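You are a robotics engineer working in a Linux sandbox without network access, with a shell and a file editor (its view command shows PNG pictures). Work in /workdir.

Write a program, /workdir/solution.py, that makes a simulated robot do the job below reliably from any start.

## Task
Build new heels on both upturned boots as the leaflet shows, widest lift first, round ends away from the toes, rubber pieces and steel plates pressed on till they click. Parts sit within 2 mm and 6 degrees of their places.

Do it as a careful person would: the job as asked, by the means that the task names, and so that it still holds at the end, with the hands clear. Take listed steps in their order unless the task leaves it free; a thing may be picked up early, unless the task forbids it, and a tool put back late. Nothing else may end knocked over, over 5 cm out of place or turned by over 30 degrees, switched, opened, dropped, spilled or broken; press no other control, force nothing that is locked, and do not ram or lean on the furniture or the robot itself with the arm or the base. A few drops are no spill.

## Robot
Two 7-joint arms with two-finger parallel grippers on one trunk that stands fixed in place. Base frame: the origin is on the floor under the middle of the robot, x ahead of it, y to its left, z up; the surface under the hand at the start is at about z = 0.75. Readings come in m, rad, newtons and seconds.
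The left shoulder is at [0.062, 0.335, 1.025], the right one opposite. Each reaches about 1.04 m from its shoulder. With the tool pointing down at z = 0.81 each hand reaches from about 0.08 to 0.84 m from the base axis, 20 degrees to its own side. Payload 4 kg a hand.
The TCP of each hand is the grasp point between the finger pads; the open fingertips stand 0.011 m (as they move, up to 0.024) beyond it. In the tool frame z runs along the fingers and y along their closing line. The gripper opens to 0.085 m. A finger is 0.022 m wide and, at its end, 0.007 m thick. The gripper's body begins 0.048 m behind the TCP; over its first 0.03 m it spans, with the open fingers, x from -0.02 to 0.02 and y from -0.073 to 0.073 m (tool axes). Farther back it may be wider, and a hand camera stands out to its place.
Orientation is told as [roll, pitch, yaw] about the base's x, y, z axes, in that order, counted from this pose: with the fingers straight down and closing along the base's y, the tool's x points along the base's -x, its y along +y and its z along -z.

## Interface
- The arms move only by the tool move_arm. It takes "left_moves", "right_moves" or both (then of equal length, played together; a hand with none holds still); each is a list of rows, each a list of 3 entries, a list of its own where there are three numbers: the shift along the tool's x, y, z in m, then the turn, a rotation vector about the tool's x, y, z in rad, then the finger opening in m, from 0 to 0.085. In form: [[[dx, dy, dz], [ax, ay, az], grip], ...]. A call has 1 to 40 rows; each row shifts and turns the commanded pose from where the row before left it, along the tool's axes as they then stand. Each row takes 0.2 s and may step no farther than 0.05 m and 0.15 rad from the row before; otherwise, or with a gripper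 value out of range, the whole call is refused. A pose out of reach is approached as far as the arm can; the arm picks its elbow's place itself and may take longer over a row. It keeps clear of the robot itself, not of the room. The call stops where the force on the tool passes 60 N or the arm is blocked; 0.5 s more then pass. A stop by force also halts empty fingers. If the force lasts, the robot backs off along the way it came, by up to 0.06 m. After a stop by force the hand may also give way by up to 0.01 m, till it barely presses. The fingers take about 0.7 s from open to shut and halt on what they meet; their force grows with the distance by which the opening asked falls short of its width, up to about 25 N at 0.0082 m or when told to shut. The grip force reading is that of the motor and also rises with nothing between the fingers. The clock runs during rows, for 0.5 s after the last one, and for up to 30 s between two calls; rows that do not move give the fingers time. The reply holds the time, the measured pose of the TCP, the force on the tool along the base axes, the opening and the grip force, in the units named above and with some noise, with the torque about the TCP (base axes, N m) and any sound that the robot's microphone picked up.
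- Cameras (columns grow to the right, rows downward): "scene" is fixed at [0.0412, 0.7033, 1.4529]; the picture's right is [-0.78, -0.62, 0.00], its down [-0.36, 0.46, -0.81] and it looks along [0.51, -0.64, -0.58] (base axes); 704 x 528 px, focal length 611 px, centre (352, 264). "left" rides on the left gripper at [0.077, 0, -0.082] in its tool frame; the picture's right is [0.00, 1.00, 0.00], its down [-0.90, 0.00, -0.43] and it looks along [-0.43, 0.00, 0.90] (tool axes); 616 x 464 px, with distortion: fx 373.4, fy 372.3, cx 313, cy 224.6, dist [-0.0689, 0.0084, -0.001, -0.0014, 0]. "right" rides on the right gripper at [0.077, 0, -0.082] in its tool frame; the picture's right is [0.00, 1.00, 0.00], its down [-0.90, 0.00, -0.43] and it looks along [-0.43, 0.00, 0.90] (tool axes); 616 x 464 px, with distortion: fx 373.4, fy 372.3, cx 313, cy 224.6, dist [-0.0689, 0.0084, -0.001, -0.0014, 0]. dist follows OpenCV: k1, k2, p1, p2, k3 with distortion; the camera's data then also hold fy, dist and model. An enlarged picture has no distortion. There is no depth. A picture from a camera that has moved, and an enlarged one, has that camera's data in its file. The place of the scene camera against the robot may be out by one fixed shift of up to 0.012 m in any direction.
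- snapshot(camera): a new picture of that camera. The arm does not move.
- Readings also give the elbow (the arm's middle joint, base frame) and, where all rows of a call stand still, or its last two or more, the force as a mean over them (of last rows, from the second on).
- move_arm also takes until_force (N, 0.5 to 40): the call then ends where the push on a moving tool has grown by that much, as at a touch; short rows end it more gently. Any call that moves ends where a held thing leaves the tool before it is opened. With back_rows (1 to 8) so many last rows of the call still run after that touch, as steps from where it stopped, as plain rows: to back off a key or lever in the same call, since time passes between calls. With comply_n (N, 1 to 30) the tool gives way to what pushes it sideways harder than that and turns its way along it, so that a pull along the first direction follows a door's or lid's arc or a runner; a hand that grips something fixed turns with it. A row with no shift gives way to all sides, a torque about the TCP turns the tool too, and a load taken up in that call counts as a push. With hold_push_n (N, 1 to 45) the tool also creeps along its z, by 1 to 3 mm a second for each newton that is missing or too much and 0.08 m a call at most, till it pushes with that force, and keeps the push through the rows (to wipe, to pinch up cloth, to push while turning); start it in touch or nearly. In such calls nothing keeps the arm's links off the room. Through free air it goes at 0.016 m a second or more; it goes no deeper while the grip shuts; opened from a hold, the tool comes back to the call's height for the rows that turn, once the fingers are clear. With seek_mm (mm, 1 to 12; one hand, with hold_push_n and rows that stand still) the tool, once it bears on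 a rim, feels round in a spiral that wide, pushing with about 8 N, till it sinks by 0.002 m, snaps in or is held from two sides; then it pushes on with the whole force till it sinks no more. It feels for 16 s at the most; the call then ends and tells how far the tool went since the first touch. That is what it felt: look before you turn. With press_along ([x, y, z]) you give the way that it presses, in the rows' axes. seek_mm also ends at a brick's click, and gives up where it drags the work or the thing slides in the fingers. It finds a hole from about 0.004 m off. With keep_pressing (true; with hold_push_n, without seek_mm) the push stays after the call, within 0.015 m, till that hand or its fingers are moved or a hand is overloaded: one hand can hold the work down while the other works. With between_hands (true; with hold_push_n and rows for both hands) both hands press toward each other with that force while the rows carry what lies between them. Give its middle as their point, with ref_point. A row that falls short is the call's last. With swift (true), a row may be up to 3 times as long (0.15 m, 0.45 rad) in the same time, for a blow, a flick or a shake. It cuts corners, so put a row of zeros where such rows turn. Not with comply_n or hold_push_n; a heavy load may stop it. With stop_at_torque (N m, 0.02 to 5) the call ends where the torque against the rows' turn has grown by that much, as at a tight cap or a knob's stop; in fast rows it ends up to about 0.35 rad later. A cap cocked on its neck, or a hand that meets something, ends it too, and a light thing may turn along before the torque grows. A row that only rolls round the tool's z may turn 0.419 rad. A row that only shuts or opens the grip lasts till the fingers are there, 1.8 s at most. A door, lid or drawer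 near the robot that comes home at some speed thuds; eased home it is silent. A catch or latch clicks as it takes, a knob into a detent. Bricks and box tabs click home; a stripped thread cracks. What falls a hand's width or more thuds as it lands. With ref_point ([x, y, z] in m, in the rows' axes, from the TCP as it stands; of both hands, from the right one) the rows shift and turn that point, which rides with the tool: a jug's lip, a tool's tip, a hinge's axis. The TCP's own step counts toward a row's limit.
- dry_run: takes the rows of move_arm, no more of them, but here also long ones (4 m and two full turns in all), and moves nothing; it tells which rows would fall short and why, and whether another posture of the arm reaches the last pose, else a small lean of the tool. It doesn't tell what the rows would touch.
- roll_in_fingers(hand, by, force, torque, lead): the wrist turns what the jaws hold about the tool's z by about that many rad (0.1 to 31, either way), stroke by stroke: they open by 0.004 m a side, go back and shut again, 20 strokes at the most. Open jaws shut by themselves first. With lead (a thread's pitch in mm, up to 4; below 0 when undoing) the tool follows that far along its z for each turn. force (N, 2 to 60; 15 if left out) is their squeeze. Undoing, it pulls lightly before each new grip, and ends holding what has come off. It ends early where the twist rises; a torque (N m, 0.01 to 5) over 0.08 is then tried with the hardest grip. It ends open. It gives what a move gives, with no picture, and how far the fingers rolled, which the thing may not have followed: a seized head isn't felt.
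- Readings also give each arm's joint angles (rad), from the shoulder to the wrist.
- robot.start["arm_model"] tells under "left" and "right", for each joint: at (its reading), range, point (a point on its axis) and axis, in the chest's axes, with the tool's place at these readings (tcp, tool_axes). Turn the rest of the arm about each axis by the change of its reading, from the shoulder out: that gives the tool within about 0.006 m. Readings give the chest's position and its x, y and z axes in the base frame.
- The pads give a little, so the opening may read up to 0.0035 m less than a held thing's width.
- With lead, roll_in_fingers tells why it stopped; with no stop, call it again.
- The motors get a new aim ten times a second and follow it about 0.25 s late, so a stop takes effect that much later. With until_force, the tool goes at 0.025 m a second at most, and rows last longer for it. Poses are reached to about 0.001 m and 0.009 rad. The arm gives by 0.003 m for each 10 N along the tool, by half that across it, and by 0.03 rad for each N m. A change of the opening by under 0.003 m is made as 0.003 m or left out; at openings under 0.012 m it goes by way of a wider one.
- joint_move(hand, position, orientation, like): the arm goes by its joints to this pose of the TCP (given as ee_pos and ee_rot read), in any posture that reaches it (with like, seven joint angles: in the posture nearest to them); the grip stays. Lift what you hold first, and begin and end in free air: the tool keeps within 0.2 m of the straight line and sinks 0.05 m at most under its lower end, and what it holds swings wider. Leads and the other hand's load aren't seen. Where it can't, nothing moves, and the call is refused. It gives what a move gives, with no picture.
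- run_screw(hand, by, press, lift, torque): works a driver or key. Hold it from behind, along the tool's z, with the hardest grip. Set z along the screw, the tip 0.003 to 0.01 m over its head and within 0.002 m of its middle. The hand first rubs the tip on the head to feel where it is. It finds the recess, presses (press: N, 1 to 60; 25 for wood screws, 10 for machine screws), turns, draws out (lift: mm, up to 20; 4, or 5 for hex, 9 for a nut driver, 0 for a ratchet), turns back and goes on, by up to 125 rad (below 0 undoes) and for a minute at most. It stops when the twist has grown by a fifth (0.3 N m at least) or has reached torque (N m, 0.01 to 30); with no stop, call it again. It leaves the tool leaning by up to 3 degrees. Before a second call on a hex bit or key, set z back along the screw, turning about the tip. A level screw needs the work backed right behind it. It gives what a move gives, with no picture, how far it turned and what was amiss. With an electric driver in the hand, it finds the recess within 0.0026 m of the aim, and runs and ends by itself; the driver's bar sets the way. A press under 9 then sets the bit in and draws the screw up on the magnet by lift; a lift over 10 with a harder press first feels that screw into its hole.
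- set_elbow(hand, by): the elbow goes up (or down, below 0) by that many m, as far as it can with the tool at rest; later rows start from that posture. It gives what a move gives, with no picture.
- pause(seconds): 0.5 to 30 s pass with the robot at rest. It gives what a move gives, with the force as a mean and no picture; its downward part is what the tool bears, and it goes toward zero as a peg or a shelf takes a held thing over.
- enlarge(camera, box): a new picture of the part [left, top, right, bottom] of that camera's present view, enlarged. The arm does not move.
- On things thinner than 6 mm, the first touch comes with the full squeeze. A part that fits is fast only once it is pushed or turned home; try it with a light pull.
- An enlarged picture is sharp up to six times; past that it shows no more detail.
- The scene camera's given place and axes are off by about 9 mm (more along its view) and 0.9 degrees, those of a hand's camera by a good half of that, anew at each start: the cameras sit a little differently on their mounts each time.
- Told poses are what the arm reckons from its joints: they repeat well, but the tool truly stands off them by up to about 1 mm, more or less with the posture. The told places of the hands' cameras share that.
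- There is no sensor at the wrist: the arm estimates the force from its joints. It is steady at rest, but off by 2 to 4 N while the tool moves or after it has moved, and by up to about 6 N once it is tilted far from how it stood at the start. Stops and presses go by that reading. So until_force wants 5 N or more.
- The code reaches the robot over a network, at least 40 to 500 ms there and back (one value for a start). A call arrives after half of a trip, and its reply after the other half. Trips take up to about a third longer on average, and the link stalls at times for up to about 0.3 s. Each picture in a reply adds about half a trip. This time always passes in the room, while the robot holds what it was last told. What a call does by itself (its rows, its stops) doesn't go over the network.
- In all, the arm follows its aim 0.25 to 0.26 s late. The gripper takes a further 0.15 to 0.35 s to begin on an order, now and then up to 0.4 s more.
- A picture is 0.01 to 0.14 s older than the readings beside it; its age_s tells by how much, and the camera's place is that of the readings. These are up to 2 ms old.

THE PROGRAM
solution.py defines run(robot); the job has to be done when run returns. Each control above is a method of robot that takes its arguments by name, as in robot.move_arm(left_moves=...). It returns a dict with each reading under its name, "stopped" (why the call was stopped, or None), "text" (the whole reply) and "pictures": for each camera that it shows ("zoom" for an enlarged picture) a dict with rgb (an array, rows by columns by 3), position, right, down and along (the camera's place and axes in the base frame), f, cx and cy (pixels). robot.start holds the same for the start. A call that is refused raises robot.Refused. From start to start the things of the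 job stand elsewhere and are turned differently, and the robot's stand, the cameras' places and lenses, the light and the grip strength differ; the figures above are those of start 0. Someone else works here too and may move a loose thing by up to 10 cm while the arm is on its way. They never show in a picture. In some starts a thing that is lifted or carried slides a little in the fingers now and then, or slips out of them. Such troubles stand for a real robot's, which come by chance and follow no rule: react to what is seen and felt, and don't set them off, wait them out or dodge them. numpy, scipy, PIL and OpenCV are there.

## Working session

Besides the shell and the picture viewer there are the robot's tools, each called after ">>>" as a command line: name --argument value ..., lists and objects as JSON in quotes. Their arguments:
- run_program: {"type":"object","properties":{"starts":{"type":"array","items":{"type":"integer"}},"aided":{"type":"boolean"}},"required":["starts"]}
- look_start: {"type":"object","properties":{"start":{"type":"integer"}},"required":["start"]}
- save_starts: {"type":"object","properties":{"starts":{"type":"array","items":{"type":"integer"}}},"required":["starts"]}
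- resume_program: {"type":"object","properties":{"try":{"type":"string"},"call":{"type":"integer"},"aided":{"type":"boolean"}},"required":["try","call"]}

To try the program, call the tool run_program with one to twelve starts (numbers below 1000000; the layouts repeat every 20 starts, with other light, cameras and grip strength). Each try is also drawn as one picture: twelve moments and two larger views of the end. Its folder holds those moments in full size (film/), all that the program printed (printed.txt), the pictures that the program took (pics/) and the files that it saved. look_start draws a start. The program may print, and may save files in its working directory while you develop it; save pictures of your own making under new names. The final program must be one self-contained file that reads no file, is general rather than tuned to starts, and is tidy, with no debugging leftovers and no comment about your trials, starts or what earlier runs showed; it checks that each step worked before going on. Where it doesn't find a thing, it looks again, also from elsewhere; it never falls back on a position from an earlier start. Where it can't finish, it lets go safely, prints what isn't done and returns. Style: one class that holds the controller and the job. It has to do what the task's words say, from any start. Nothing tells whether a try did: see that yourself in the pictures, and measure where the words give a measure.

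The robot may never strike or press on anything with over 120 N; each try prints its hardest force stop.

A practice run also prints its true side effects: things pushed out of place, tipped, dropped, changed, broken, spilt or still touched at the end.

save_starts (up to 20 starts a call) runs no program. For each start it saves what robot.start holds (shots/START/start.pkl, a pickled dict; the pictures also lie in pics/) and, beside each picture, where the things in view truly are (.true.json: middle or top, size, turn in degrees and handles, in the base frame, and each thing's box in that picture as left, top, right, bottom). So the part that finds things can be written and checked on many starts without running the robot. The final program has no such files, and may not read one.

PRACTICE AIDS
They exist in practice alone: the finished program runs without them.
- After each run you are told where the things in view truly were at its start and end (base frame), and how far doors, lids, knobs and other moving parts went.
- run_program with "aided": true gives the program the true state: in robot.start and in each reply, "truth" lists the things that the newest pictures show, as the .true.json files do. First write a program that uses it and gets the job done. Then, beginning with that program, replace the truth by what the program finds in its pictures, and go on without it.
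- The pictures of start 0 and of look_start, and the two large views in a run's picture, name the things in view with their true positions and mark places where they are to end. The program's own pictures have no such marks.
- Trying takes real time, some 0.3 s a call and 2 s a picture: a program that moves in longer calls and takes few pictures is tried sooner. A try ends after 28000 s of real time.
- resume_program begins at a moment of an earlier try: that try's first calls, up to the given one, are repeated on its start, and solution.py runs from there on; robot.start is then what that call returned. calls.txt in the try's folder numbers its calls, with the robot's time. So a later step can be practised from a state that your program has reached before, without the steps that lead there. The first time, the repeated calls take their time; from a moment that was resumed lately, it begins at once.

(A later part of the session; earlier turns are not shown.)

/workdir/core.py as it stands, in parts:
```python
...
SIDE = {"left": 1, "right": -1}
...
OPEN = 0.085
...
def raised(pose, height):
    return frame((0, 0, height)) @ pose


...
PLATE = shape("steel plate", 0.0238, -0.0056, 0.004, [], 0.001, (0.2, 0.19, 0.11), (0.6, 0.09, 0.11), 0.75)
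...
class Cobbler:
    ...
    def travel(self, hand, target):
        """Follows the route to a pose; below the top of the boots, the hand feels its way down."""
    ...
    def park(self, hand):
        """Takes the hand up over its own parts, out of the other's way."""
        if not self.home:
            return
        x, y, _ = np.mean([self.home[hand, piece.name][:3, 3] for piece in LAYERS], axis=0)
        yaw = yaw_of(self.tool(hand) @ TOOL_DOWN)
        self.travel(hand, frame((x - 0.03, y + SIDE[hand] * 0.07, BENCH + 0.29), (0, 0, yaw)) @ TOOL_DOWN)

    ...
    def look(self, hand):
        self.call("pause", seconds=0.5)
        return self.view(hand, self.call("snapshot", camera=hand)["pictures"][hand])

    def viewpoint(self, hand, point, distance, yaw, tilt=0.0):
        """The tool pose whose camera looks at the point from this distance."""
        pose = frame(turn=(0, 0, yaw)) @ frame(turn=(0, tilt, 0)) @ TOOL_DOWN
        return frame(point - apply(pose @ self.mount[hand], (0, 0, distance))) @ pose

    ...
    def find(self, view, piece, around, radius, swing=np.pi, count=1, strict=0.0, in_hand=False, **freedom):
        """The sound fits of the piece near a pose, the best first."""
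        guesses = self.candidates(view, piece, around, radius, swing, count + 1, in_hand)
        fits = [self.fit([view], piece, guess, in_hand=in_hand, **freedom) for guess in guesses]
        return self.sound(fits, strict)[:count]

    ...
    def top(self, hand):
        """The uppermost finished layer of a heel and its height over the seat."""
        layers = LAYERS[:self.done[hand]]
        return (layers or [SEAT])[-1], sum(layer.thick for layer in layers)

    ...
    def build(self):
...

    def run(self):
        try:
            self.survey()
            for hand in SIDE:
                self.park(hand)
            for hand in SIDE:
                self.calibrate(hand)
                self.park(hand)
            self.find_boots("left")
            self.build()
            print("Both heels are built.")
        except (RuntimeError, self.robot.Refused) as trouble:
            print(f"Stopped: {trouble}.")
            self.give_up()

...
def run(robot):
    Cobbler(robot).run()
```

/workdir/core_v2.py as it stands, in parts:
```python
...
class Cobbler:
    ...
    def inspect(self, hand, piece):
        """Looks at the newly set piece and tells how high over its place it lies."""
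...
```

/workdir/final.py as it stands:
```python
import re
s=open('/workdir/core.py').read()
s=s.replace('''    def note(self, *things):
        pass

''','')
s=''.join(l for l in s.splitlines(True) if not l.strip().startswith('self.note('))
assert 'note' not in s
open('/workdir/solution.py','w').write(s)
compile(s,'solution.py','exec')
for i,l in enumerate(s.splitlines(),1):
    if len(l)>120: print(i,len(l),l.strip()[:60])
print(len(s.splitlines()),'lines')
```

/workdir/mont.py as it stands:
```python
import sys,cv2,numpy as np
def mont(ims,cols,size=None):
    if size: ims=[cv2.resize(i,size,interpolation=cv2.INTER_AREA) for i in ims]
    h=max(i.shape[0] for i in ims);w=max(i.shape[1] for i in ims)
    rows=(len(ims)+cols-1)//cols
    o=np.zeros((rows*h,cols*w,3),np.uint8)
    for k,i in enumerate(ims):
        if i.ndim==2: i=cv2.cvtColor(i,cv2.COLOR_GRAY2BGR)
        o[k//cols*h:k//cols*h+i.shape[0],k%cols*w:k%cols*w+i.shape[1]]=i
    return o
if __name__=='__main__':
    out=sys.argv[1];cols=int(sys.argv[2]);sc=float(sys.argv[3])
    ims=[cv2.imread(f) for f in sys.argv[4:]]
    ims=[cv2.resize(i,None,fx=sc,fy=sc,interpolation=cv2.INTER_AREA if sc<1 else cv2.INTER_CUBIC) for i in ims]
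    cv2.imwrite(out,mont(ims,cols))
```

>>> run_program --starts '[2000,2101,2202,2303,2404,2505,2606,2707,2808,2909,3010,3111]'

```text
start 2000: the program ran to its end; ended at 755 s after 451 calls; force stops 0; side effects: none; picture: runs/023_start2000/film.png
truly, at the start (base frame, m): wide heel lift middle [0.348, 0.2, 0.772], turned -84.0 degrees; medium heel lift middle [0.349, 0.295, 0.772], turned -90.0 degrees; narrow heel lift middle [0.45, 0.2, 0.772], turned -96.0 degrees; wide heel lift middle [0.348, -0.17, 0.772], turned -96.0 degrees; medium heel lift middle [0.349, -0.265, 0.772], turned -90.0 degrees; narrow heel lift middle [0.449, -0.17, 0.772], turned -84.0 degrees; rubber top piece middle [0.45, 0.295, 0.773], turned -90.0 degrees; steel heel plate middle [0.546, 0.247, 0.768], turned -90.0 degrees; rubber top piece middle [0.45, -0.265, 0.773], turned -90.0 degrees; steel heel plate middle [0.546, -0.217, 0.768], turned -90.0 degrees; boot last stand middle [0.562, 0.015, 0.853], turned -90.0 degrees; heeling board middle [0.495, 0.015, 0.759], turned -90.0 degrees; yellow duster middle [0.399, 0.479, 0.767], its own corners [[0.306, 0.513, 0.751], [0.309, 0.43, 0.759], [0.49, 0.477, 0.751], [0.409, 0.584, 0.751]], 28% lying open; black polish lid middle [0.61, 0.41, 0.764], turned -80.0 degrees; black polish tin middle [0.61, 0.41, 0.758], turned -80.0 degrees
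truly, at the end (base frame, m): wide heel lift middle [0.469, 0.077, 0.926], turned -90.0 degrees; medium heel lift middle [0.47, 0.077, 0.932], turned -90.0 degrees; narrow heel lift middle [0.47, 0.078, 0.938], turned -90.0 degrees; wide heel lift middle [0.469, -0.046, 0.926], turned -90.0 degrees; medium heel lift middle [0.469, -0.046, 0.932], turned -90.0 degrees; narrow heel lift middle [0.47, -0.047, 0.938], turned -90.0 degrees; rubber top piece middle [0.47, 0.077, 0.945], turned -89.0 degrees; steel heel plate middle [0.451, 0.077, 0.949], turned -89.0 degrees; rubber top piece middle [0.47, -0.047, 0.945], turned -90.0 degrees; steel heel plate middle [0.451, -0.047, 0.949], turned -90.0 degrees; yellow duster middle [0.399, 0.479, 0.767], its own corners [[0.306, 0.513, 0.751], [0.309, 0.43, 0.759], [0.49, 0.477, 0.751], [0.409, 0.584, 0.751]], 28% lying open; beige rag middle [0.442, -0.469, 0.767], its own corners [[0.453, -0.475, 0.753], [0.525, -0.516, 0.753], [0.374, -0.572, 0.757], [0.37, -0.429, 0.753]], 38% lying open; black-bristled shoe brush middle [0.581, -0.431, 0.768], turned -108.0 degrees; black polish lid middle [0.61, 0.41, 0.764], turned -80.0 degrees; black polish tin middle [0.61, 0.41, 0.758], turned -80.0 degrees; boot last stand middle [0.562, 0.015, 0.853], turned -90.0 degrees
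Both heels are built.

start 2101: the program ran to its end; ended at 724 s after 435 calls; force stops 0; side effects: none; picture: runs/023_start2101/film.png
truly, at the start (base frame, m): wide heel lift middle [0.448, 0.2, 0.772], turned -84.0 degrees; medium heel lift middle [0.449, 0.295, 0.772], turned -90.0 degrees; narrow heel lift middle [0.55, 0.2, 0.772], turned -96.0 degrees; wide heel lift middle [0.448, -0.17, 0.772], turned -96.0 degrees; medium heel lift middle [0.449, -0.265, 0.772], turned -90.0 degrees; narrow heel lift middle [0.55, -0.17, 0.772], turned -84.0 degrees; rubber top piece middle [0.55, 0.295, 0.773], turned -90.0 degrees; steel heel plate middle [0.646, 0.247, 0.768], turned -90.0 degrees; rubber top piece middle [0.55, -0.265, 0.773], turned -90.0 degrees; steel heel plate middle [0.646, -0.217, 0.768], turned -90.0 degrees; boot last stand middle [0.662, 0.015, 0.853], turned -90.0 degrees; heeling board middle [0.595, 0.015, 0.759], turned -90.0 degrees
truly, at the end (base frame, m): wide heel lift middle [0.569, 0.077, 0.926], turned -90.0 degrees; medium heel lift middle [0.569, 0.077, 0.932], turned -90.0 degrees; narrow heel lift middle [0.57, 0.077, 0.938], turned -92.0 degrees; wide heel lift middle [0.568, -0.047, 0.926], turned -90.0 degrees; medium heel lift middle [0.569, -0.047, 0.932], turned -90.0 degrees; narrow heel lift middle [0.57, -0.046, 0.938], turned -90.0 degrees; rubber top piece middle [0.57, 0.077, 0.945], turned -90.0 degrees; steel heel plate middle [0.551, 0.077, 0.949], turned -91.0 degrees; rubber top piece middle [0.57, -0.047, 0.945], turned -90.0 degrees; steel heel plate middle [0.551, -0.047, 0.949], turned -90.0 degrees; yellow duster middle [0.498, 0.479, 0.767], its own corners [[0.406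, 0.513, 0.751], [0.408, 0.43, 0.759], [0.59, 0.477, 0.751], [0.509, 0.585, 0.751]], 28% lying open; beige rag middle [0.542, -0.469, 0.767], its own corners [[0.553, -0.475, 0.753], [0.625, -0.516, 0.753], [0.475, -0.571, 0.757], [0.47, -0.429, 0.753]], 38% lying open; black polish lid middle [0.71, 0.41, 0.764], turned -80.0 degrees; black-bristled shoe brush middle [0.681, -0.43, 0.768], turned -108.0 degrees; black polish tin middle [0.71, 0.41, 0.758], turned -80.0 degrees; boot last stand middle [0.662, 0.015, 0.853], turned -90.0 degrees
Both heels are built.

start 2202: the program ran to its end; ended at 753 s after 439 calls; force stops 0; side effects: none; picture: runs/023_start2202/film.png
truly, at the start (base frame, m): wide heel lift middle [0.348, 0.3, 0.772], turned -84.0 degrees; medium heel lift middle [0.349, 0.395, 0.772], turned -90.0 degrees; narrow heel lift middle [0.45, 0.3, 0.772], turned -96.0 degrees; wide heel lift middle [0.348, -0.07, 0.772], turned -96.0 degrees; medium heel lift middle [0.349, -0.165, 0.772], turned -90.0 degrees; narrow heel lift middle [0.449, -0.07, 0.772], turned -84.0 degrees; rubber top piece middle [0.45, 0.395, 0.773], turned -90.0 degrees; steel heel plate middle [0.546, 0.347, 0.768], turned -90.0 degrees; rubber top piece middle [0.45, -0.165, 0.773], turned -90.0 degrees; steel heel plate middle [0.546, -0.117, 0.768], turned -90.0 degrees; boot last stand middle [0.562, 0.115, 0.853], turned -90.0 degrees; heeling board middle [0.495, 0.115, 0.759], turned -90.0 degrees; black-bristled shoe brush middle [0.581, -0.331, 0.768], turned -108.0 degrees; beige rag middle [0.442, -0.369, 0.767], its own corners [[0.453, -0.375, 0.753], [0.525, -0.416, 0.753], [0.374, -0.472, 0.757], [0.37, -0.329, 0.753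]], 38% lying open; yellow duster middle [0.399, 0.579, 0.767], its own corners [[0.306, 0.613, 0.751], [0.309, 0.53, 0.759], [0.49, 0.577, 0.751], [0.409, 0.684, 0.751]], 28% lying open; black polish lid middle [0.61, 0.51, 0.764], turned -80.0 degrees
truly, at the end (base frame, m): wide heel lift middle [0.468, 0.176, 0.926], turned -90.0 degrees; medium heel lift middle [0.469, 0.176, 0.932], turned -90.0 degrees; narrow heel lift middle [0.47, 0.176, 0.938], turned -90.0 degrees; wide heel lift middle [0.468, 0.053, 0.926], turned -90.0 degrees; medium heel lift middle [0.469, 0.053, 0.932], turned -90.0 degrees; narrow heel lift middle [0.47, 0.053, 0.938], turned -91.0 degrees; rubber top piece middle [0.47, 0.177, 0.945], turned -90.0 degrees; steel heel plate middle [0.451, 0.177, 0.949], turned -91.0 degrees; rubber top piece middle [0.47, 0.053, 0.945], turned -90.0 degrees; steel heel plate middle [0.451, 0.053, 0.949], turned -90.0 degrees; yellow duster middle [0.399, 0.579, 0.767], its own corners [[0.306, 0.613, 0.751], [0.309, 0.53, 0.759], [0.49, 0.577, 0.751], [0.409, 0.684, 0.751]], 28% lying open; beige rag middle [0.442, -0.369, 0.767], its own corners [[0.453, -0.375, 0.753], [0.525, -0.416, 0.753], [0.374, -0.472, 0.757], [0.37, -0.329, 0.753]], 38% lying open; black-bristled shoe brush middle [0.581, -0.331, 0.768], turned -108.0 degrees; black polish lid middle [0.61, 0.51, 0.764], turned -80.0 degrees; black polish tin middle [0.61, 0.51, 0.758], turned -80.0 degrees; boot last stand middle [0.562, 0.115, 0.853], turned -90.0 degrees
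Both heels are built.

start 2303: the program ran to its end; ended at 835 s after 440 calls; force stops 0; side effects: none; picture: runs/023_start2303/film.png
truly, at the start (base frame, m): wide heel lift middle [0.448, 0.15, 0.772], turned -84.0 degrees; medium heel lift middle [0.449, 0.245, 0.772], turned -90.0 degrees; narrow heel lift middle [0.55, 0.15, 0.772], turned -96.0 degrees; wide heel lift middle [0.448, -0.22, 0.772], turned -96.0 degrees; medium heel lift middle [0.449, -0.315, 0.772], turned -90.0 degrees; narrow heel lift middle [0.549, -0.22, 0.772], turned -84.0 degrees; rubber top piece middle [0.55, 0.245, 0.773], turned -90.0 degrees; steel heel plate middle [0.646, 0.197, 0.768], turned -90.0 degrees; rubber top piece middle [0.55, -0.315, 0.773], turned -90.0 degrees; steel heel plate middle [0.646, -0.267, 0.768], turned -90.0 degrees; boot last stand middle [0.662, -0.035, 0.853], turned -90.0 degrees; heeling board middle [0.595, -0.035, 0.759], turned -90.0 degrees
truly, at the end (base frame, m): wide heel lift middle [0.569, 0.026, 0.926], turned -89.0 degrees; medium heel lift middle [0.57, 0.026, 0.932], turned -89.0 degrees; narrow heel lift middle [0.57, 0.026, 0.938], turned -89.0 degrees; wide heel lift middle [0.569, -0.097, 0.926], turned -89.0 degrees; medium heel lift middle [0.57, -0.097, 0.932], turned -89.0 degrees; narrow heel lift middle [0.57, -0.097, 0.938], turned -89.0 degrees; rubber top piece middle [0.57, 0.027, 0.945], turned -90.0 degrees; steel heel plate middle [0.551, 0.027, 0.949], turned -90.0 degrees; rubber top piece middle [0.57, -0.097, 0.945], turned -90.0 degrees; steel heel plate middle [0.551, -0.097, 0.949], turned -90.0 degrees; yellow duster middle [0.498, 0.429, 0.767], its own corners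 [[0.406, 0.463, 0.751], [0.409, 0.38, 0.759], [0.59, 0.427, 0.751], [0.509, 0.534, 0.751]], 28% lying open; beige rag middle [0.542, -0.519, 0.767], its own corners [[0.553, -0.525, 0.753], [0.625, -0.566, 0.753], [0.474, -0.622, 0.757], [0.47, -0.479, 0.753]], 38% lying open; black-bristled shoe brush middle [0.681, -0.481, 0.768], turned -108.0 degrees; black polish lid middle [0.71, 0.36, 0.764], turned -80.0 degrees; black polish tin middle [0.71, 0.36, 0.758], turned -80.0 degrees; boot last stand middle [0.662, -0.035, 0.853], turned -90.0 degrees
Both heels are built.

start 2404: the program ran to its end; ended at 645 s after 435 calls; force stops 0; side effects: none; picture: runs/023_start2404/film.png
truly, at the start (base frame, m): wide heel lift middle [0.348, 0.25, 0.772], turned -84.0 degrees; medium heel lift middle [0.349, 0.345, 0.772], turned -90.0 degrees; narrow heel lift middle [0.45, 0.25, 0.772], turned -96.0 degrees; wide heel lift middle [0.348, -0.12, 0.772], turned -96.0 degrees; medium heel lift middle [0.349, -0.215, 0.772], turned -90.0 degrees; narrow heel lift middle [0.449, -0.12, 0.772], turned -84.0 degrees; rubber top piece middle [0.45, 0.345, 0.773], turned -90.0 degrees; steel heel plate middle [0.546, 0.297, 0.768], turned -90.0 degrees; rubber top piece middle [0.45, -0.215, 0.773], turned -90.0 degrees; steel heel plate middle [0.546, -0.167, 0.768], turned -90.0 degrees; boot last stand middle [0.562, 0.065, 0.853], turned -90.0 degrees; black polish lid middle [0.61, 0.46, 0.764], turned -80.0 degrees; yellow duster middle [0.399, 0.529, 0.767], its own corners [[0.306, 0.563, 0.751], [0.309, 0.48, 0.759], [0.49, 0.527, 0.751], [0.409, 0.634, 0.751]], 28% lying open; black polish tin middle [0.61, 0.46, 0.758], turned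 -80.0 degrees; heeling board middle [0.495, 0.065, 0.759], turned -90.0 degrees; canvas white lid middle [0.6, 0.56, 0.764], turned -105.0 degrees
truly, at the end (base frame, m): wide heel lift middle [0.469, 0.127, 0.926], turned -90.0 degrees; wide heel lift middle [0.469, 0.003, 0.926], turned -90.0 degrees; medium heel lift middle [0.469, 0.003, 0.932], turned -90.0 degrees; narrow heel lift middle [0.47, 0.003, 0.938], turned -90.0 degrees; rubber top piece middle [0.47, 0.127, 0.945], turned -90.0 degrees; steel heel plate middle [0.451, 0.127, 0.949], turned -90.0 degrees; rubber top piece middle [0.47, 0.003, 0.945], turned -90.0 degrees; yellow duster middle [0.399, 0.529, 0.767], its own corners [[0.306, 0.563, 0.751], [0.309, 0.48, 0.759], [0.49, 0.527, 0.751], [0.409, 0.634, 0.751]], 28% lying open; beige rag middle [0.442, -0.419, 0.767], its own corners [[0.453, -0.425, 0.753], [0.525, -0.466, 0.753], [0.374, -0.522, 0.757], [0.37, -0.379, 0.753]], 38% lying open; black-bristled shoe brush middle [0.581, -0.381, 0.768], turned -108.0 degrees; black polish lid middle [0.61, 0.46, 0.764], turned -80.0 degrees; boot last stand middle [0.562, 0.065, 0.853], turned -90.0 degrees; canvas white lid middle [0.6, 0.56, 0.764], turned -105.0 degrees; heeling board middle [0.495, 0.065, 0.759], turned -90.0 degrees; brown polish lid middle [0.7, 0.52, 0.764], turned -60.0 degrees; brass wire brush middle [0.572, -0.551, 0.76], turned -83.0 degrees
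Both heels are built.

start 2505: the program ran to its end; ended at 641 s after 435 calls; force stops 0; side effects: none; picture: runs/023_start2505/film.png
truly, at the start (base frame, m): wide heel lift middle [0.448, 0.2, 0.772], turned -84.0 degrees; medium heel lift middle [0.449, 0.295, 0.772], turned -90.0 degrees; narrow heel lift middle [0.55, 0.2, 0.772], turned -96.0 degrees; wide heel lift middle [0.448, -0.17, 0.772], turned -96.0 degrees; medium heel lift middle [0.449, -0.265, 0.772], turned -90.0 degrees; narrow heel lift middle [0.549, -0.17, 0.772], turned -84.0 degrees; rubber top piece middle [0.55, 0.295, 0.773], turned -90.0 degrees; steel heel plate middle [0.646, 0.247, 0.768], turned -90.0 degrees; rubber top piece middle [0.55, -0.265, 0.773], turned -90.0 degrees; steel heel plate middle [0.646, -0.217, 0.768], turned -90.0 degrees; boot last stand middle [0.662, 0.015, 0.853], turned -90.0 degrees; yellow duster middle [0.499, 0.479, 0.767], its own corners [[0.406, 0.513, 0.751], [0.409, 0.43, 0.759], [0.59, 0.477, 0.751], [0.509, 0.584, 0.751]], 28% lying open; heeling board middle [0.595, 0.015, 0.759], turned -90.0 degrees
truly, at the end (base frame, m): wide heel lift middle [0.569, 0.077, 0.926], turned -90.0 degrees; medium heel lift middle [0.569, 0.076, 0.932], turned -90.0 degrees; narrow heel lift middle [0.57, 0.077, 0.938], turned -90.0 degrees; wide heel lift middle [0.569, -0.047, 0.926], turned -91.0 degrees; medium heel lift middle [0.57, -0.047, 0.932], turned -91.0 degrees; narrow heel lift middle [0.57, -0.047, 0.938], turned -92.0 degrees; rubber top piece middle [0.57, 0.077, 0.945], turned -90.0 degrees; steel heel plate middle [0.551, 0.077, 0.949], turned -91.0 degrees; rubber top piece middle [0.57, -0.047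, 0.945], turned -90.0 degrees; steel heel plate middle [0.551, -0.047, 0.949], turned -91.0 degrees; yellow duster middle [0.499, 0.479, 0.767], its own corners [[0.406, 0.513, 0.751], [0.409, 0.43, 0.759], [0.59, 0.477, 0.751], [0.509, 0.584, 0.751]], 28% lying open; beige rag middle [0.542, -0.469, 0.767], its own corners [[0.553, -0.475, 0.753], [0.625, -0.516, 0.753], [0.474, -0.572, 0.757], [0.47, -0.429, 0.753]], 38% lying open; black-bristled shoe brush middle [0.681, -0.431, 0.768], turned -108.0 degrees; black polish lid middle [0.71, 0.41, 0.764], turned -80.0 degrees; black polish tin middle [0.71, 0.41, 0.758], turned -80.0 degrees; boot last stand middle [0.662, 0.015, 0.853], turned -90.0 degrees
Both heels are built.

start 2606: the program ran to its end; ended at 929 s after 541 calls; force stops 0; side effects: none; picture: runs/023_start2606/film.png
truly, at the start (base frame, m): wide heel lift middle [0.448, 0.2, 0.772], turned -84.0 degrees; medium heel lift middle [0.449, 0.295, 0.772], turned -90.0 degrees; narrow heel lift middle [0.55, 0.2, 0.772], turned -96.0 degrees; wide heel lift middle [0.448, -0.17, 0.772], turned -96.0 degrees; medium heel lift middle [0.449, -0.265, 0.772], turned -90.0 degrees; narrow heel lift middle [0.55, -0.17, 0.772], turned -84.0 degrees; rubber top piece middle [0.55, 0.295, 0.773], turned -90.0 degrees; steel heel plate middle [0.646, 0.247, 0.768], turned -90.0 degrees; rubber top piece middle [0.55, -0.265, 0.773], turned -90.0 degrees; steel heel plate middle [0.646, -0.217, 0.768], turned -90.0 degrees; boot last stand middle [0.662, 0.015, 0.853], turned -90.0 degrees; heeling board middle [0.595, 0.015, 0.759], turned -90.0 degrees; yellow duster middle [0.498, 0.479, 0.767], its own corners [[0.406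, 0.513, 0.751], [0.408, 0.43, 0.759], [0.59, 0.477, 0.751], [0.509, 0.585, 0.751]], 28% lying open; beige rag middle [0.542, -0.469, 0.767], its own corners [[0.553, -0.475, 0.753], [0.625, -0.516, 0.753], [0.475, -0.571, 0.757], [0.47, -0.429, 0.753]], 38% lying open
truly, at the end (base frame, m): wide heel lift middle [0.569, 0.077, 0.926], turned -90.0 degrees; medium heel lift middle [0.57, 0.077, 0.932], turned -90.0 degrees; narrow heel lift middle [0.57, 0.077, 0.938], turned -90.0 degrees; wide heel lift middle [0.569, -0.047, 0.926], turned -89.0 degrees; medium heel lift middle [0.57, -0.047, 0.932], turned -89.0 degrees; narrow heel lift middle [0.57, -0.047, 0.938], turned -89.0 degrees; rubber top piece middle [0.57, 0.077, 0.945], turned -90.0 degrees; steel heel plate middle [0.551, 0.077, 0.949], turned -90.0 degrees; rubber top piece middle [0.57, -0.047, 0.945], turned -90.0 degrees; steel heel plate middle [0.551, -0.047, 0.949], turned -89.0 degrees; yellow duster middle [0.498, 0.479, 0.767], its own corners [[0.406, 0.513, 0.751], [0.408, 0.43, 0.759], [0.59, 0.477, 0.751], [0.509, 0.585, 0.751]], 28% lying open; beige rag middle [0.542, -0.469, 0.767], its own corners [[0.553, -0.475, 0.753], [0.625, -0.516, 0.753], [0.475, -0.571, 0.757], [0.47, -0.429, 0.753]], 38% lying open; black-bristled shoe brush middle [0.681, -0.43, 0.768], turned -108.0 degrees; black polish lid middle [0.71, 0.41, 0.764], turned -80.0 degrees; boot last stand middle [0.662, 0.015, 0.853], turned -90.0 degrees; canvas white lid middle [0.7, 0.51, 0.764], turned -105.0 degrees
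Trying again: a piece slipped out of the fingers.
Trying again: the left steel plate had to be brought into the open.
Trying again: a piece slipped out of the fingers.
Both heels are built.

start 2707: the program ran to its end; ended at 811 s after 426 calls; force stops 0; side effects: none; picture: runs/023_start2707/film.png
truly, at the start (base frame, m): wide heel lift middle [0.298, 0.2, 0.772], turned -84.0 degrees; medium heel lift middle [0.299, 0.295, 0.772], turned -90.0 degrees; narrow heel lift middle [0.4, 0.2, 0.772], turned -96.0 degrees; wide heel lift middle [0.298, -0.17, 0.772], turned -96.0 degrees; medium heel lift middle [0.299, -0.265, 0.772], turned -90.0 degrees; narrow heel lift middle [0.399, -0.17, 0.772], turned -84.0 degrees; rubber top piece middle [0.4, 0.295, 0.773], turned -90.0 degrees; steel heel plate middle [0.496, 0.247, 0.768], turned -90.0 degrees; rubber top piece middle [0.4, -0.265, 0.773], turned -90.0 degrees; steel heel plate middle [0.496, -0.217, 0.768], turned -90.0 degrees; boot last stand middle [0.512, 0.015, 0.853], turned -90.0 degrees; heeling board middle [0.445, 0.015, 0.759], turned -90.0 degrees
truly, at the end (base frame, m): wide heel lift middle [0.418, 0.077, 0.926], turned -89.0 degrees; medium heel lift middle [0.419, 0.077, 0.932], turned -88.0 degrees; narrow heel lift middle [0.42, 0.077, 0.938], turned -89.0 degrees; wide heel lift middle [0.418, -0.047, 0.926], turned -90.0 degrees; medium heel lift middle [0.419, -0.047, 0.932], turned -90.0 degrees; narrow heel lift middle [0.42, -0.047, 0.938], turned -90.0 degrees; rubber top piece middle [0.42, 0.077, 0.945], turned -90.0 degrees; steel heel plate middle [0.401, 0.077, 0.949], turned -90.0 degrees; rubber top piece middle [0.42, -0.047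, 0.945], turned -90.0 degrees; steel heel plate middle [0.401, -0.047, 0.949], turned -89.0 degrees; yellow duster middle [0.349, 0.479, 0.767], its own corners [[0.256, 0.513, 0.751], [0.259, 0.43, 0.759], [0.44, 0.477, 0.751], [0.359, 0.584, 0.751]], 28% lying open; beige rag middle [0.392, -0.469, 0.767], its own corners [[0.403, -0.475, 0.753], [0.475, -0.516, 0.753], [0.324, -0.572, 0.757], [0.32, -0.429, 0.753]], 38% lying open; black-bristled shoe brush middle [0.531, -0.431, 0.768], turned -108.0 degrees; black polish lid middle [0.56, 0.41, 0.764], turned -80.0 degrees; black polish tin middle [0.56, 0.41, 0.758], turned -80.0 degrees; boot last stand middle [0.512, 0.015, 0.853], turned -90.0 degrees
Both heels are built.

start 2808: the program ran to its end; ended at 799 s after 435 calls; force stops 0; side effects: none; picture: runs/023_start2808/film.png
truly, at the start (base frame, m): wide heel lift middle [0.448, 0.2, 0.772], turned -84.0 degrees; medium heel lift middle [0.449, 0.295, 0.772], turned -90.0 degrees; narrow heel lift middle [0.55, 0.2, 0.772], turned -96.0 degrees; wide heel lift middle [0.448, -0.17, 0.772], turned -96.0 degrees; medium heel lift middle [0.449, -0.265, 0.772], turned -90.0 degrees; narrow heel lift middle [0.549, -0.17, 0.772], turned -84.0 degrees; rubber top piece middle [0.55, 0.295, 0.773], turned -90.0 degrees; steel heel plate middle [0.646, 0.247, 0.768], turned -90.0 degrees; rubber top piece middle [0.55, -0.265, 0.773], turned -90.0 degrees; steel heel plate middle [0.646, -0.217, 0.768], turned -90.0 degrees; boot last stand middle [0.662, 0.015, 0.853], turned -90.0 degrees; heeling board middle [0.595, 0.015, 0.759], turned -90.0 degrees
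truly, at the end (base frame, m): wide heel lift middle [0.569, 0.077, 0.926], turned -90.0 degrees; medium heel lift middle [0.57, 0.077, 0.932], turned -90.0 degrees; narrow heel lift middle [0.57, 0.077, 0.938], turned -90.0 degrees; wide heel lift middle [0.569, -0.047, 0.926], turned -90.0 degrees; medium heel lift middle [0.57, -0.047, 0.932], turned -91.0 degrees; narrow heel lift middle [0.57, -0.047, 0.938], turned -91.0 degrees; rubber top piece middle [0.57, 0.077, 0.945], turned -91.0 degrees; steel heel plate middle [0.551, 0.077, 0.949], turned -91.0 degrees; rubber top piece middle [0.57, -0.047, 0.945], turned -90.0 degrees; yellow duster middle [0.499, 0.479, 0.767], its own corners [[0.406, 0.513, 0.751], [0.409, 0.43, 0.759], [0.59, 0.477, 0.751], [0.509, 0.584, 0.751]], 28% lying open; beige rag middle [0.542, -0.469, 0.767], its own corners [[0.553, -0.475, 0.753], [0.625, -0.516, 0.753], [0.474, -0.572, 0.757], [0.47, -0.429, 0.753]], 38% lying open; black polish lid middle [0.71, 0.41, 0.764], turned -80.0 degrees; black-bristled shoe brush middle [0.681, -0.431, 0.768], turned -108.0 degrees; boot last stand middle [0.662, 0.015, 0.853], turned -90.0 degrees; canvas white lid middle [0.7, 0.51, 0.764], turned -105.0 degrees; heeling board middle [0.595, 0.015, 0.759], turned -90.0 degrees
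Both heels are built.

start 2909: the program ran to its end; ended at 684 s after 436 calls; force stops 0; side effects: none; picture: runs/023_start2909/film.png
truly, at the start (base frame, m): wide heel lift middle [0.398, 0.3, 0.772], turned -84.0 degrees; medium heel lift middle [0.399, 0.395, 0.772], turned -90.0 degrees; narrow heel lift middle [0.5, 0.3, 0.772], turned -96.0 degrees; wide heel lift middle [0.398, -0.07, 0.772], turned -96.0 degrees; medium heel lift middle [0.399, -0.165, 0.772], turned -90.0 degrees; narrow heel lift middle [0.5, -0.07, 0.772], turned -84.0 degrees; rubber top piece middle [0.5, 0.395, 0.773], turned -90.0 degrees; steel heel plate middle [0.596, 0.347, 0.768], turned -90.0 degrees; rubber top piece middle [0.5, -0.165, 0.773], turned -90.0 degrees; steel heel plate middle [0.596, -0.117, 0.768], turned -90.0 degrees; boot last stand middle [0.612, 0.115, 0.853], turned -90.0 degrees; heeling board middle [0.545, 0.115, 0.759], turned -90.0 degrees; yellow duster middle [0.448, 0.579, 0.767], its own corners [[0.356, 0.613, 0.751], [0.358, 0.53, 0.759], [0.54, 0.577, 0.751], [0.459, 0.685, 0.751]], 28% lying open; black polish lid middle [0.66, 0.51, 0.764], turned -80.0 degrees; black polish tin middle [0.66, 0.51, 0.758], turned -80.0 degrees
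truly, at the end (base frame, m): wide heel lift middle [0.519, 0.177, 0.926], turned -90.0 degrees; medium heel lift middle [0.52, 0.177, 0.932], turned -90.0 degrees; narrow heel lift middle [0.52, 0.177, 0.938], turned -90.0 degrees; wide heel lift middle [0.519, 0.054, 0.926], turned -90.0 degrees; medium heel lift middle [0.519, 0.054, 0.932], turned -90.0 degrees; narrow heel lift middle [0.52, 0.053, 0.938], turned -90.0 degrees; rubber top piece middle [0.52, 0.177, 0.945], turned -90.0 degrees; steel heel plate middle [0.501, 0.177, 0.949], turned -91.0 degrees; rubber top piece middle [0.52, 0.053, 0.945], turned -90.0 degrees; yellow duster middle [0.448, 0.579, 0.767], its own corners [[0.356, 0.613, 0.751], [0.358, 0.53, 0.759], [0.54, 0.577, 0.751], [0.459, 0.685, 0.751]], 28% lying open; beige rag middle [0.492, -0.369, 0.767], its own corners [[0.503, -0.375, 0.753], [0.575, -0.416, 0.753], [0.425, -0.471, 0.757], [0.42, -0.329, 0.753]], 38% lying open; black-bristled shoe brush middle [0.631, -0.33, 0.768], turned -108.0 degrees; black polish lid middle [0.66, 0.51, 0.764], turned -80.0 degrees; boot last stand middle [0.612, 0.115, 0.853], turned -90.0 degrees; canvas white lid middle [0.65, 0.61, 0.764], turned -105.0 degrees; heeling board middle [0.545, 0.115, 0.759], turned -90.0 degrees
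Both heels are built.

start 3010: the program ran to its end; ended at 729 s after 439 calls; force stops 0; side effects: none; picture: runs/023_start3010/film.png
truly, at the start (base frame, m): wide heel lift middle [0.348, 0.3, 0.772], turned -84.0 degrees; medium heel lift middle [0.349, 0.395, 0.772], turned -90.0 degrees; narrow heel lift middle [0.45, 0.3, 0.772], turned -96.0 degrees; wide heel lift middle [0.348, -0.07, 0.772], turned -96.0 degrees; medium heel lift middle [0.349, -0.165, 0.772], turned -90.0 degrees; narrow heel lift middle [0.449, -0.07, 0.772], turned -84.0 degrees; rubber top piece middle [0.45, 0.395, 0.773], turned -90.0 degrees; steel heel plate middle [0.546, 0.347, 0.768], turned -90.0 degrees; rubber top piece middle [0.45, -0.165, 0.773], turned -90.0 degrees; steel heel plate middle [0.546, -0.117, 0.768], turned -90.0 degrees; boot last stand middle [0.562, 0.115, 0.853], turned -90.0 degrees; heeling board middle [0.495, 0.115, 0.759], turned -90.0 degrees; yellow duster middle [0.399, 0.579, 0.767], its own corners [[0.306, 0.613, 0.751], [0.309, 0.53, 0.759], [0.49, 0.577, 0.751], [0.409, 0.684, 0.751]], 28% lying open
truly, at the end (base frame, m): wide heel lift middle [0.469, 0.177, 0.926], turned -90.0 degrees; medium heel lift middle [0.47, 0.177, 0.932], turned -90.0 degrees; narrow heel lift middle [0.47, 0.177, 0.938], turned -90.0 degrees; wide heel lift middle [0.469, 0.054, 0.926], turned -90.0 degrees; medium heel lift middle [0.469, 0.054, 0.932], turned -90.0 degrees; narrow heel lift middle [0.47, 0.054, 0.938], turned -90.0 degrees; rubber top piece middle [0.47, 0.177, 0.945], turned -90.0 degrees; steel heel plate middle [0.451, 0.177, 0.949], turned -90.0 degrees; rubber top piece middle [0.47, 0.053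, 0.945], turned -90.0 degrees; steel heel plate middle [0.451, 0.053, 0.949], turned -90.0 degrees; yellow duster middle [0.399, 0.579, 0.767], its own corners [[0.306, 0.613, 0.751], [0.309, 0.53, 0.759], [0.49, 0.577, 0.751], [0.409, 0.684, 0.751]], 28% lying open; beige rag middle [0.442, -0.369, 0.767], its own corners [[0.453, -0.375, 0.753], [0.525, -0.416, 0.753], [0.374, -0.472, 0.757], [0.37, -0.329, 0.753]], 38% lying open; black polish lid middle [0.61, 0.51, 0.764], turned -80.0 degrees; black-bristled shoe brush middle [0.581, -0.331, 0.768], turned -108.0 degrees; black polish tin middle [0.61, 0.51, 0.758], turned -80.0 degrees; boot last stand middle [0.562, 0.115, 0.853], turned -90.0 degrees
Both heels are built.

start 3111: the program ran to its end; ended at 639 s after 428 calls; force stops 0; side effects: none; picture: runs/023_start3111/film.png
truly, at the start (base frame, m): wide heel lift middle [0.348, 0.2, 0.772], turned -84.0 degrees; medium heel lift middle [0.349, 0.295, 0.772], turned -90.0 degrees; narrow heel lift middle [0.45, 0.2, 0.772], turned -96.0 degrees; wide heel lift middle [0.348, -0.17, 0.772], turned -96.0 degrees; medium heel lift middle [0.349, -0.265, 0.772], turned -90.0 degrees; narrow heel lift middle [0.449, -0.17, 0.772], turned -84.0 degrees; rubber top piece middle [0.45, 0.295, 0.773], turned -90.0 degrees; steel heel plate middle [0.546, 0.247, 0.768], turned -90.0 degrees; rubber top piece middle [0.45, -0.265, 0.773], turned -90.0 degrees; steel heel plate middle [0.546, -0.217, 0.768], turned -90.0 degrees; boot last stand middle [0.562, 0.015, 0.853], turned -90.0 degrees; heeling board middle [0.495, 0.015, 0.759], turned -90.0 degrees; yellow duster middle [0.399, 0.479, 0.767], its own corners [[0.306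, 0.513, 0.751], [0.309, 0.43, 0.759], [0.49, 0.477, 0.751], [0.409, 0.584, 0.751]], 28% lying open; black polish lid middle [0.61, 0.41, 0.764], turned -80.0 degrees; black polish tin middle [0.61, 0.41, 0.758], turned -80.0 degrees
truly, at the end (base frame, m): wide heel lift middle [0.469, 0.076, 0.926], turned -90.0 degrees; medium heel lift middle [0.469, 0.077, 0.932], turned -90.0 degrees; narrow heel lift middle [0.47, 0.077, 0.938], turned -90.0 degrees; wide heel lift middle [0.469, -0.047, 0.926], turned -90.0 degrees; medium heel lift middle [0.469, -0.047, 0.932], turned -90.0 degrees; narrow heel lift middle [0.47, -0.047, 0.938], turned -90.0 degrees; rubber top piece middle [0.47, 0.077, 0.945], turned -91.0 degrees; steel heel plate middle [0.451, 0.077, 0.949], turned -91.0 degrees; rubber top piece middle [0.47, -0.047, 0.945], turned -90.0 degrees; steel heel plate middle [0.451, -0.047, 0.949], turned -90.0 degrees; yellow duster middle [0.399, 0.479, 0.767], its own corners [[0.306, 0.513, 0.751], [0.309, 0.43, 0.759], [0.49, 0.477, 0.751], [0.409, 0.584, 0.751]], 28% lying open; beige rag middle [0.442, -0.469, 0.767], its own corners [[0.453, -0.475, 0.753], [0.525, -0.516, 0.753], [0.374, -0.572, 0.757], [0.37, -0.429, 0.753]], 38% lying open; black-bristled shoe brush middle [0.581, -0.431, 0.768], turned -108.0 degrees; black polish lid middle [0.61, 0.41, 0.764], turned -80.0 degrees; black polish tin middle [0.61, 0.41, 0.758], turned -80.0 degrees; boot last stand middle [0.562, 0.015, 0.853], turned -90.0 degrees
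Both heels are built.
```

View /workdir/runs/023_start2404/film.png

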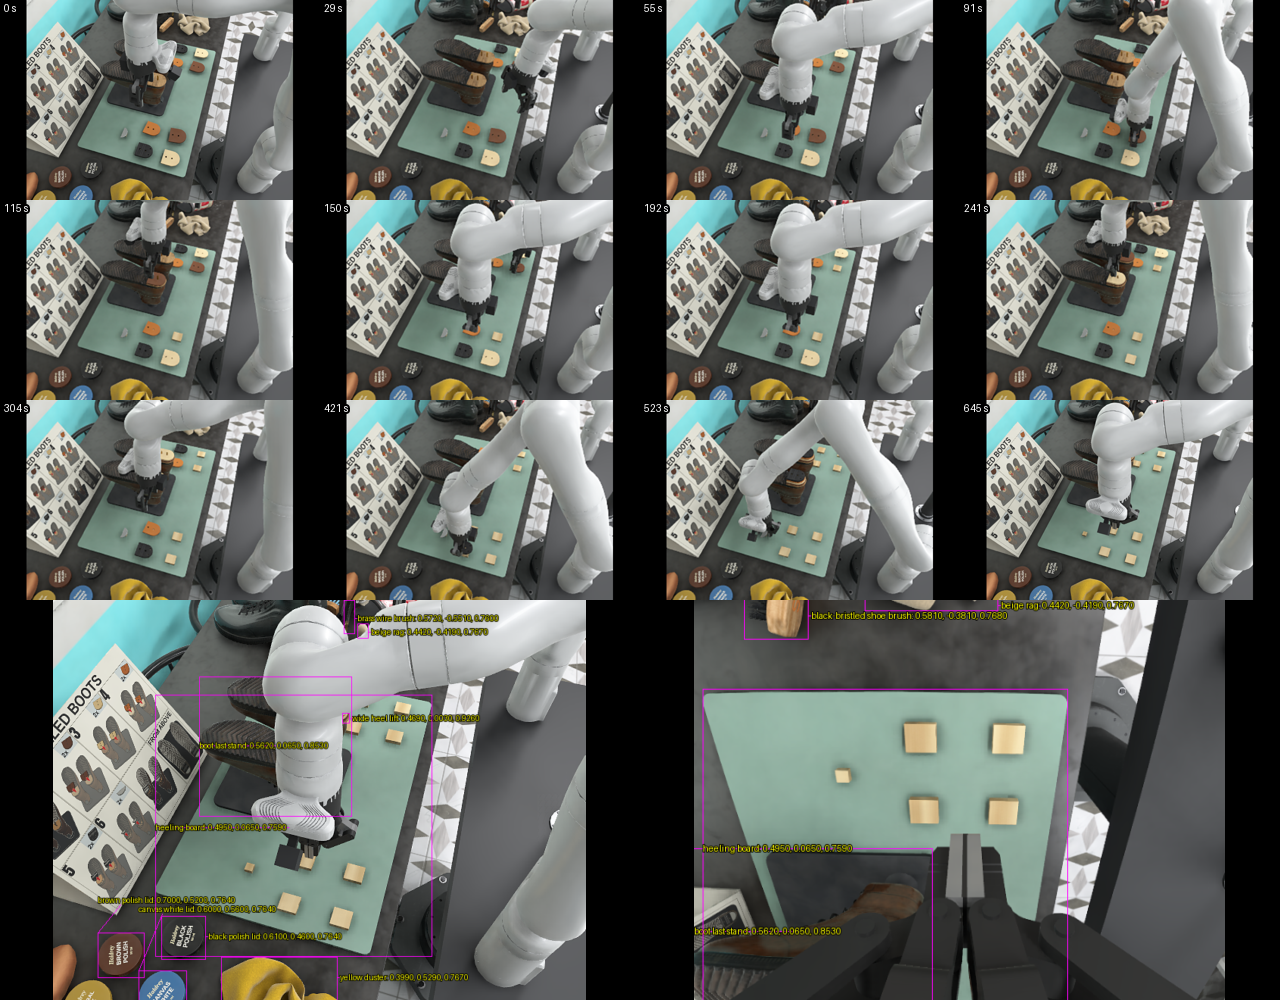

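```bash
cd /workdir; cp solution.py final_v2.py; ls runs/023_start2404 runs/023_start2404/film; ls runs/023_start2404/pics | tail -6; cat pm.py; tail -12 runs/023_start2404/calls.txt | cut -c1-220
```

```text
runs/023_start2404:
calls.txt
film
film.png
pics
printed.txt
solution.py

runs/023_start2404/film:
00_0s.png
01_29s.png
02_55s.png
03_91s.png
04_115s.png
05_150s.png
06_192s.png
07_241s.png
08_304s.png
09_421s.png
10_523s.png
11_645s.png
464_right.json
464_right.png
472_right.json
472_right.png
475_right.json
475_right.png
import sys,glob,cv2,numpy as np
from mont import mont
from lg import folder
d=folder(sys.argv[1]); sc=float(sys.argv[3]) if len(sys.argv)>3 else .75
P=sorted((int(f.split('/')[-1].split('_')[0]),f) for f in glob.glob(d+'/pics/*.png'))
if ':' in sys.argv[2]: a,b=map(int,sys.argv[2].split(':')); P=[p for p in P if a<=p[0]<=b]
else: P=[p for p in P if str(p[0]) in sys.argv[2].split(',')]
ims=[]
for i,f in P:
    im=cv2.resize(cv2.imread(f),None,fx=sc,fy=sc,interpolation=cv2.INTER_AREA if sc<1 else cv2.INTER_CUBIC); cv2.putText(im,str(i),(5,20),0,.6,(0,255,255),2); ims.append(im)
cv2.imwrite('v/a.jpg',mont(ims,min(len(ims),max(1,int(1900/616/sc)))))
424 628.2 s pause
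425 628.3 s snapshot
426 630.0 s move_arm
427 631.0 s pause
428 631.1 s snapshot
429 636.0 s move_arm
430 636.8 s move_arm
431 637.7 s move_arm
432 640.4 s move_arm
433 641.5 s pause
434 642.5 s move_arm
435 645.3 s move_arm
```

```bash
cd /workdir && cp core.py core_v10.py && python3 - <<'E'
s=open('core.py').read()
a='''    def run(self):
        try:
'''
b='''    def inspect(self, hand):
        """Looks at the finished heels from this hand's side and checks that each still bears its plate."""
        middle = np.mean([seat[:3, 3] for seat in self.seat.values()], axis=0)
        unseen = list(SIDE)
        self.grip[hand] = OPEN
        for distance, tilt in [(0.28, 0.2), (0.25, 0.4), (0.3, 0.0)]:
            if unseen:
                self.travel(hand, self.viewpoint(hand, middle, distance, -SIDE[hand] * np.pi / 2, tilt))
                view = self.look(hand)
                places = {side: raised(self.seat[side], self.top(side)[1]) for side in unseen}
                unseen = [side for side in unseen if not self.find(view, PLATE, places[side], 0.012, 0.1, strict=-0.1)]
        if unseen:
            raise RuntimeError(f"no steel plate is seen on the {' or the '.join(unseen)} heel")
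        self.park(hand)

'''
assert a in s
s=s.replace(a,b+a)
s=s.replace('''            self.build()
            print(''','''            self.build()
            self.inspect("right")
            print(''')
open('core.py','w').write(s)
E
python3 final.py; python3 pm.py 023.2404 475 0.6; cp v/a.jpg v/e1.jpg; for s in 2808 2909; do n=$(ls runs/023_start$s/pics | sort -n | tail -1 | cut -d_ -f1); python3 pm.py 023.$s $n 0.6; cp v/a.jpg v/e$s.jpg; done; python3 -c "
import cv2,numpy as np
cv2.imwrite('v/a.jpg',np.hstack([cv2.imread('v/'+f) for f in ('e1.jpg','e2808.jpg','e2909.jpg')]))"
```

```text
1327 lines
```

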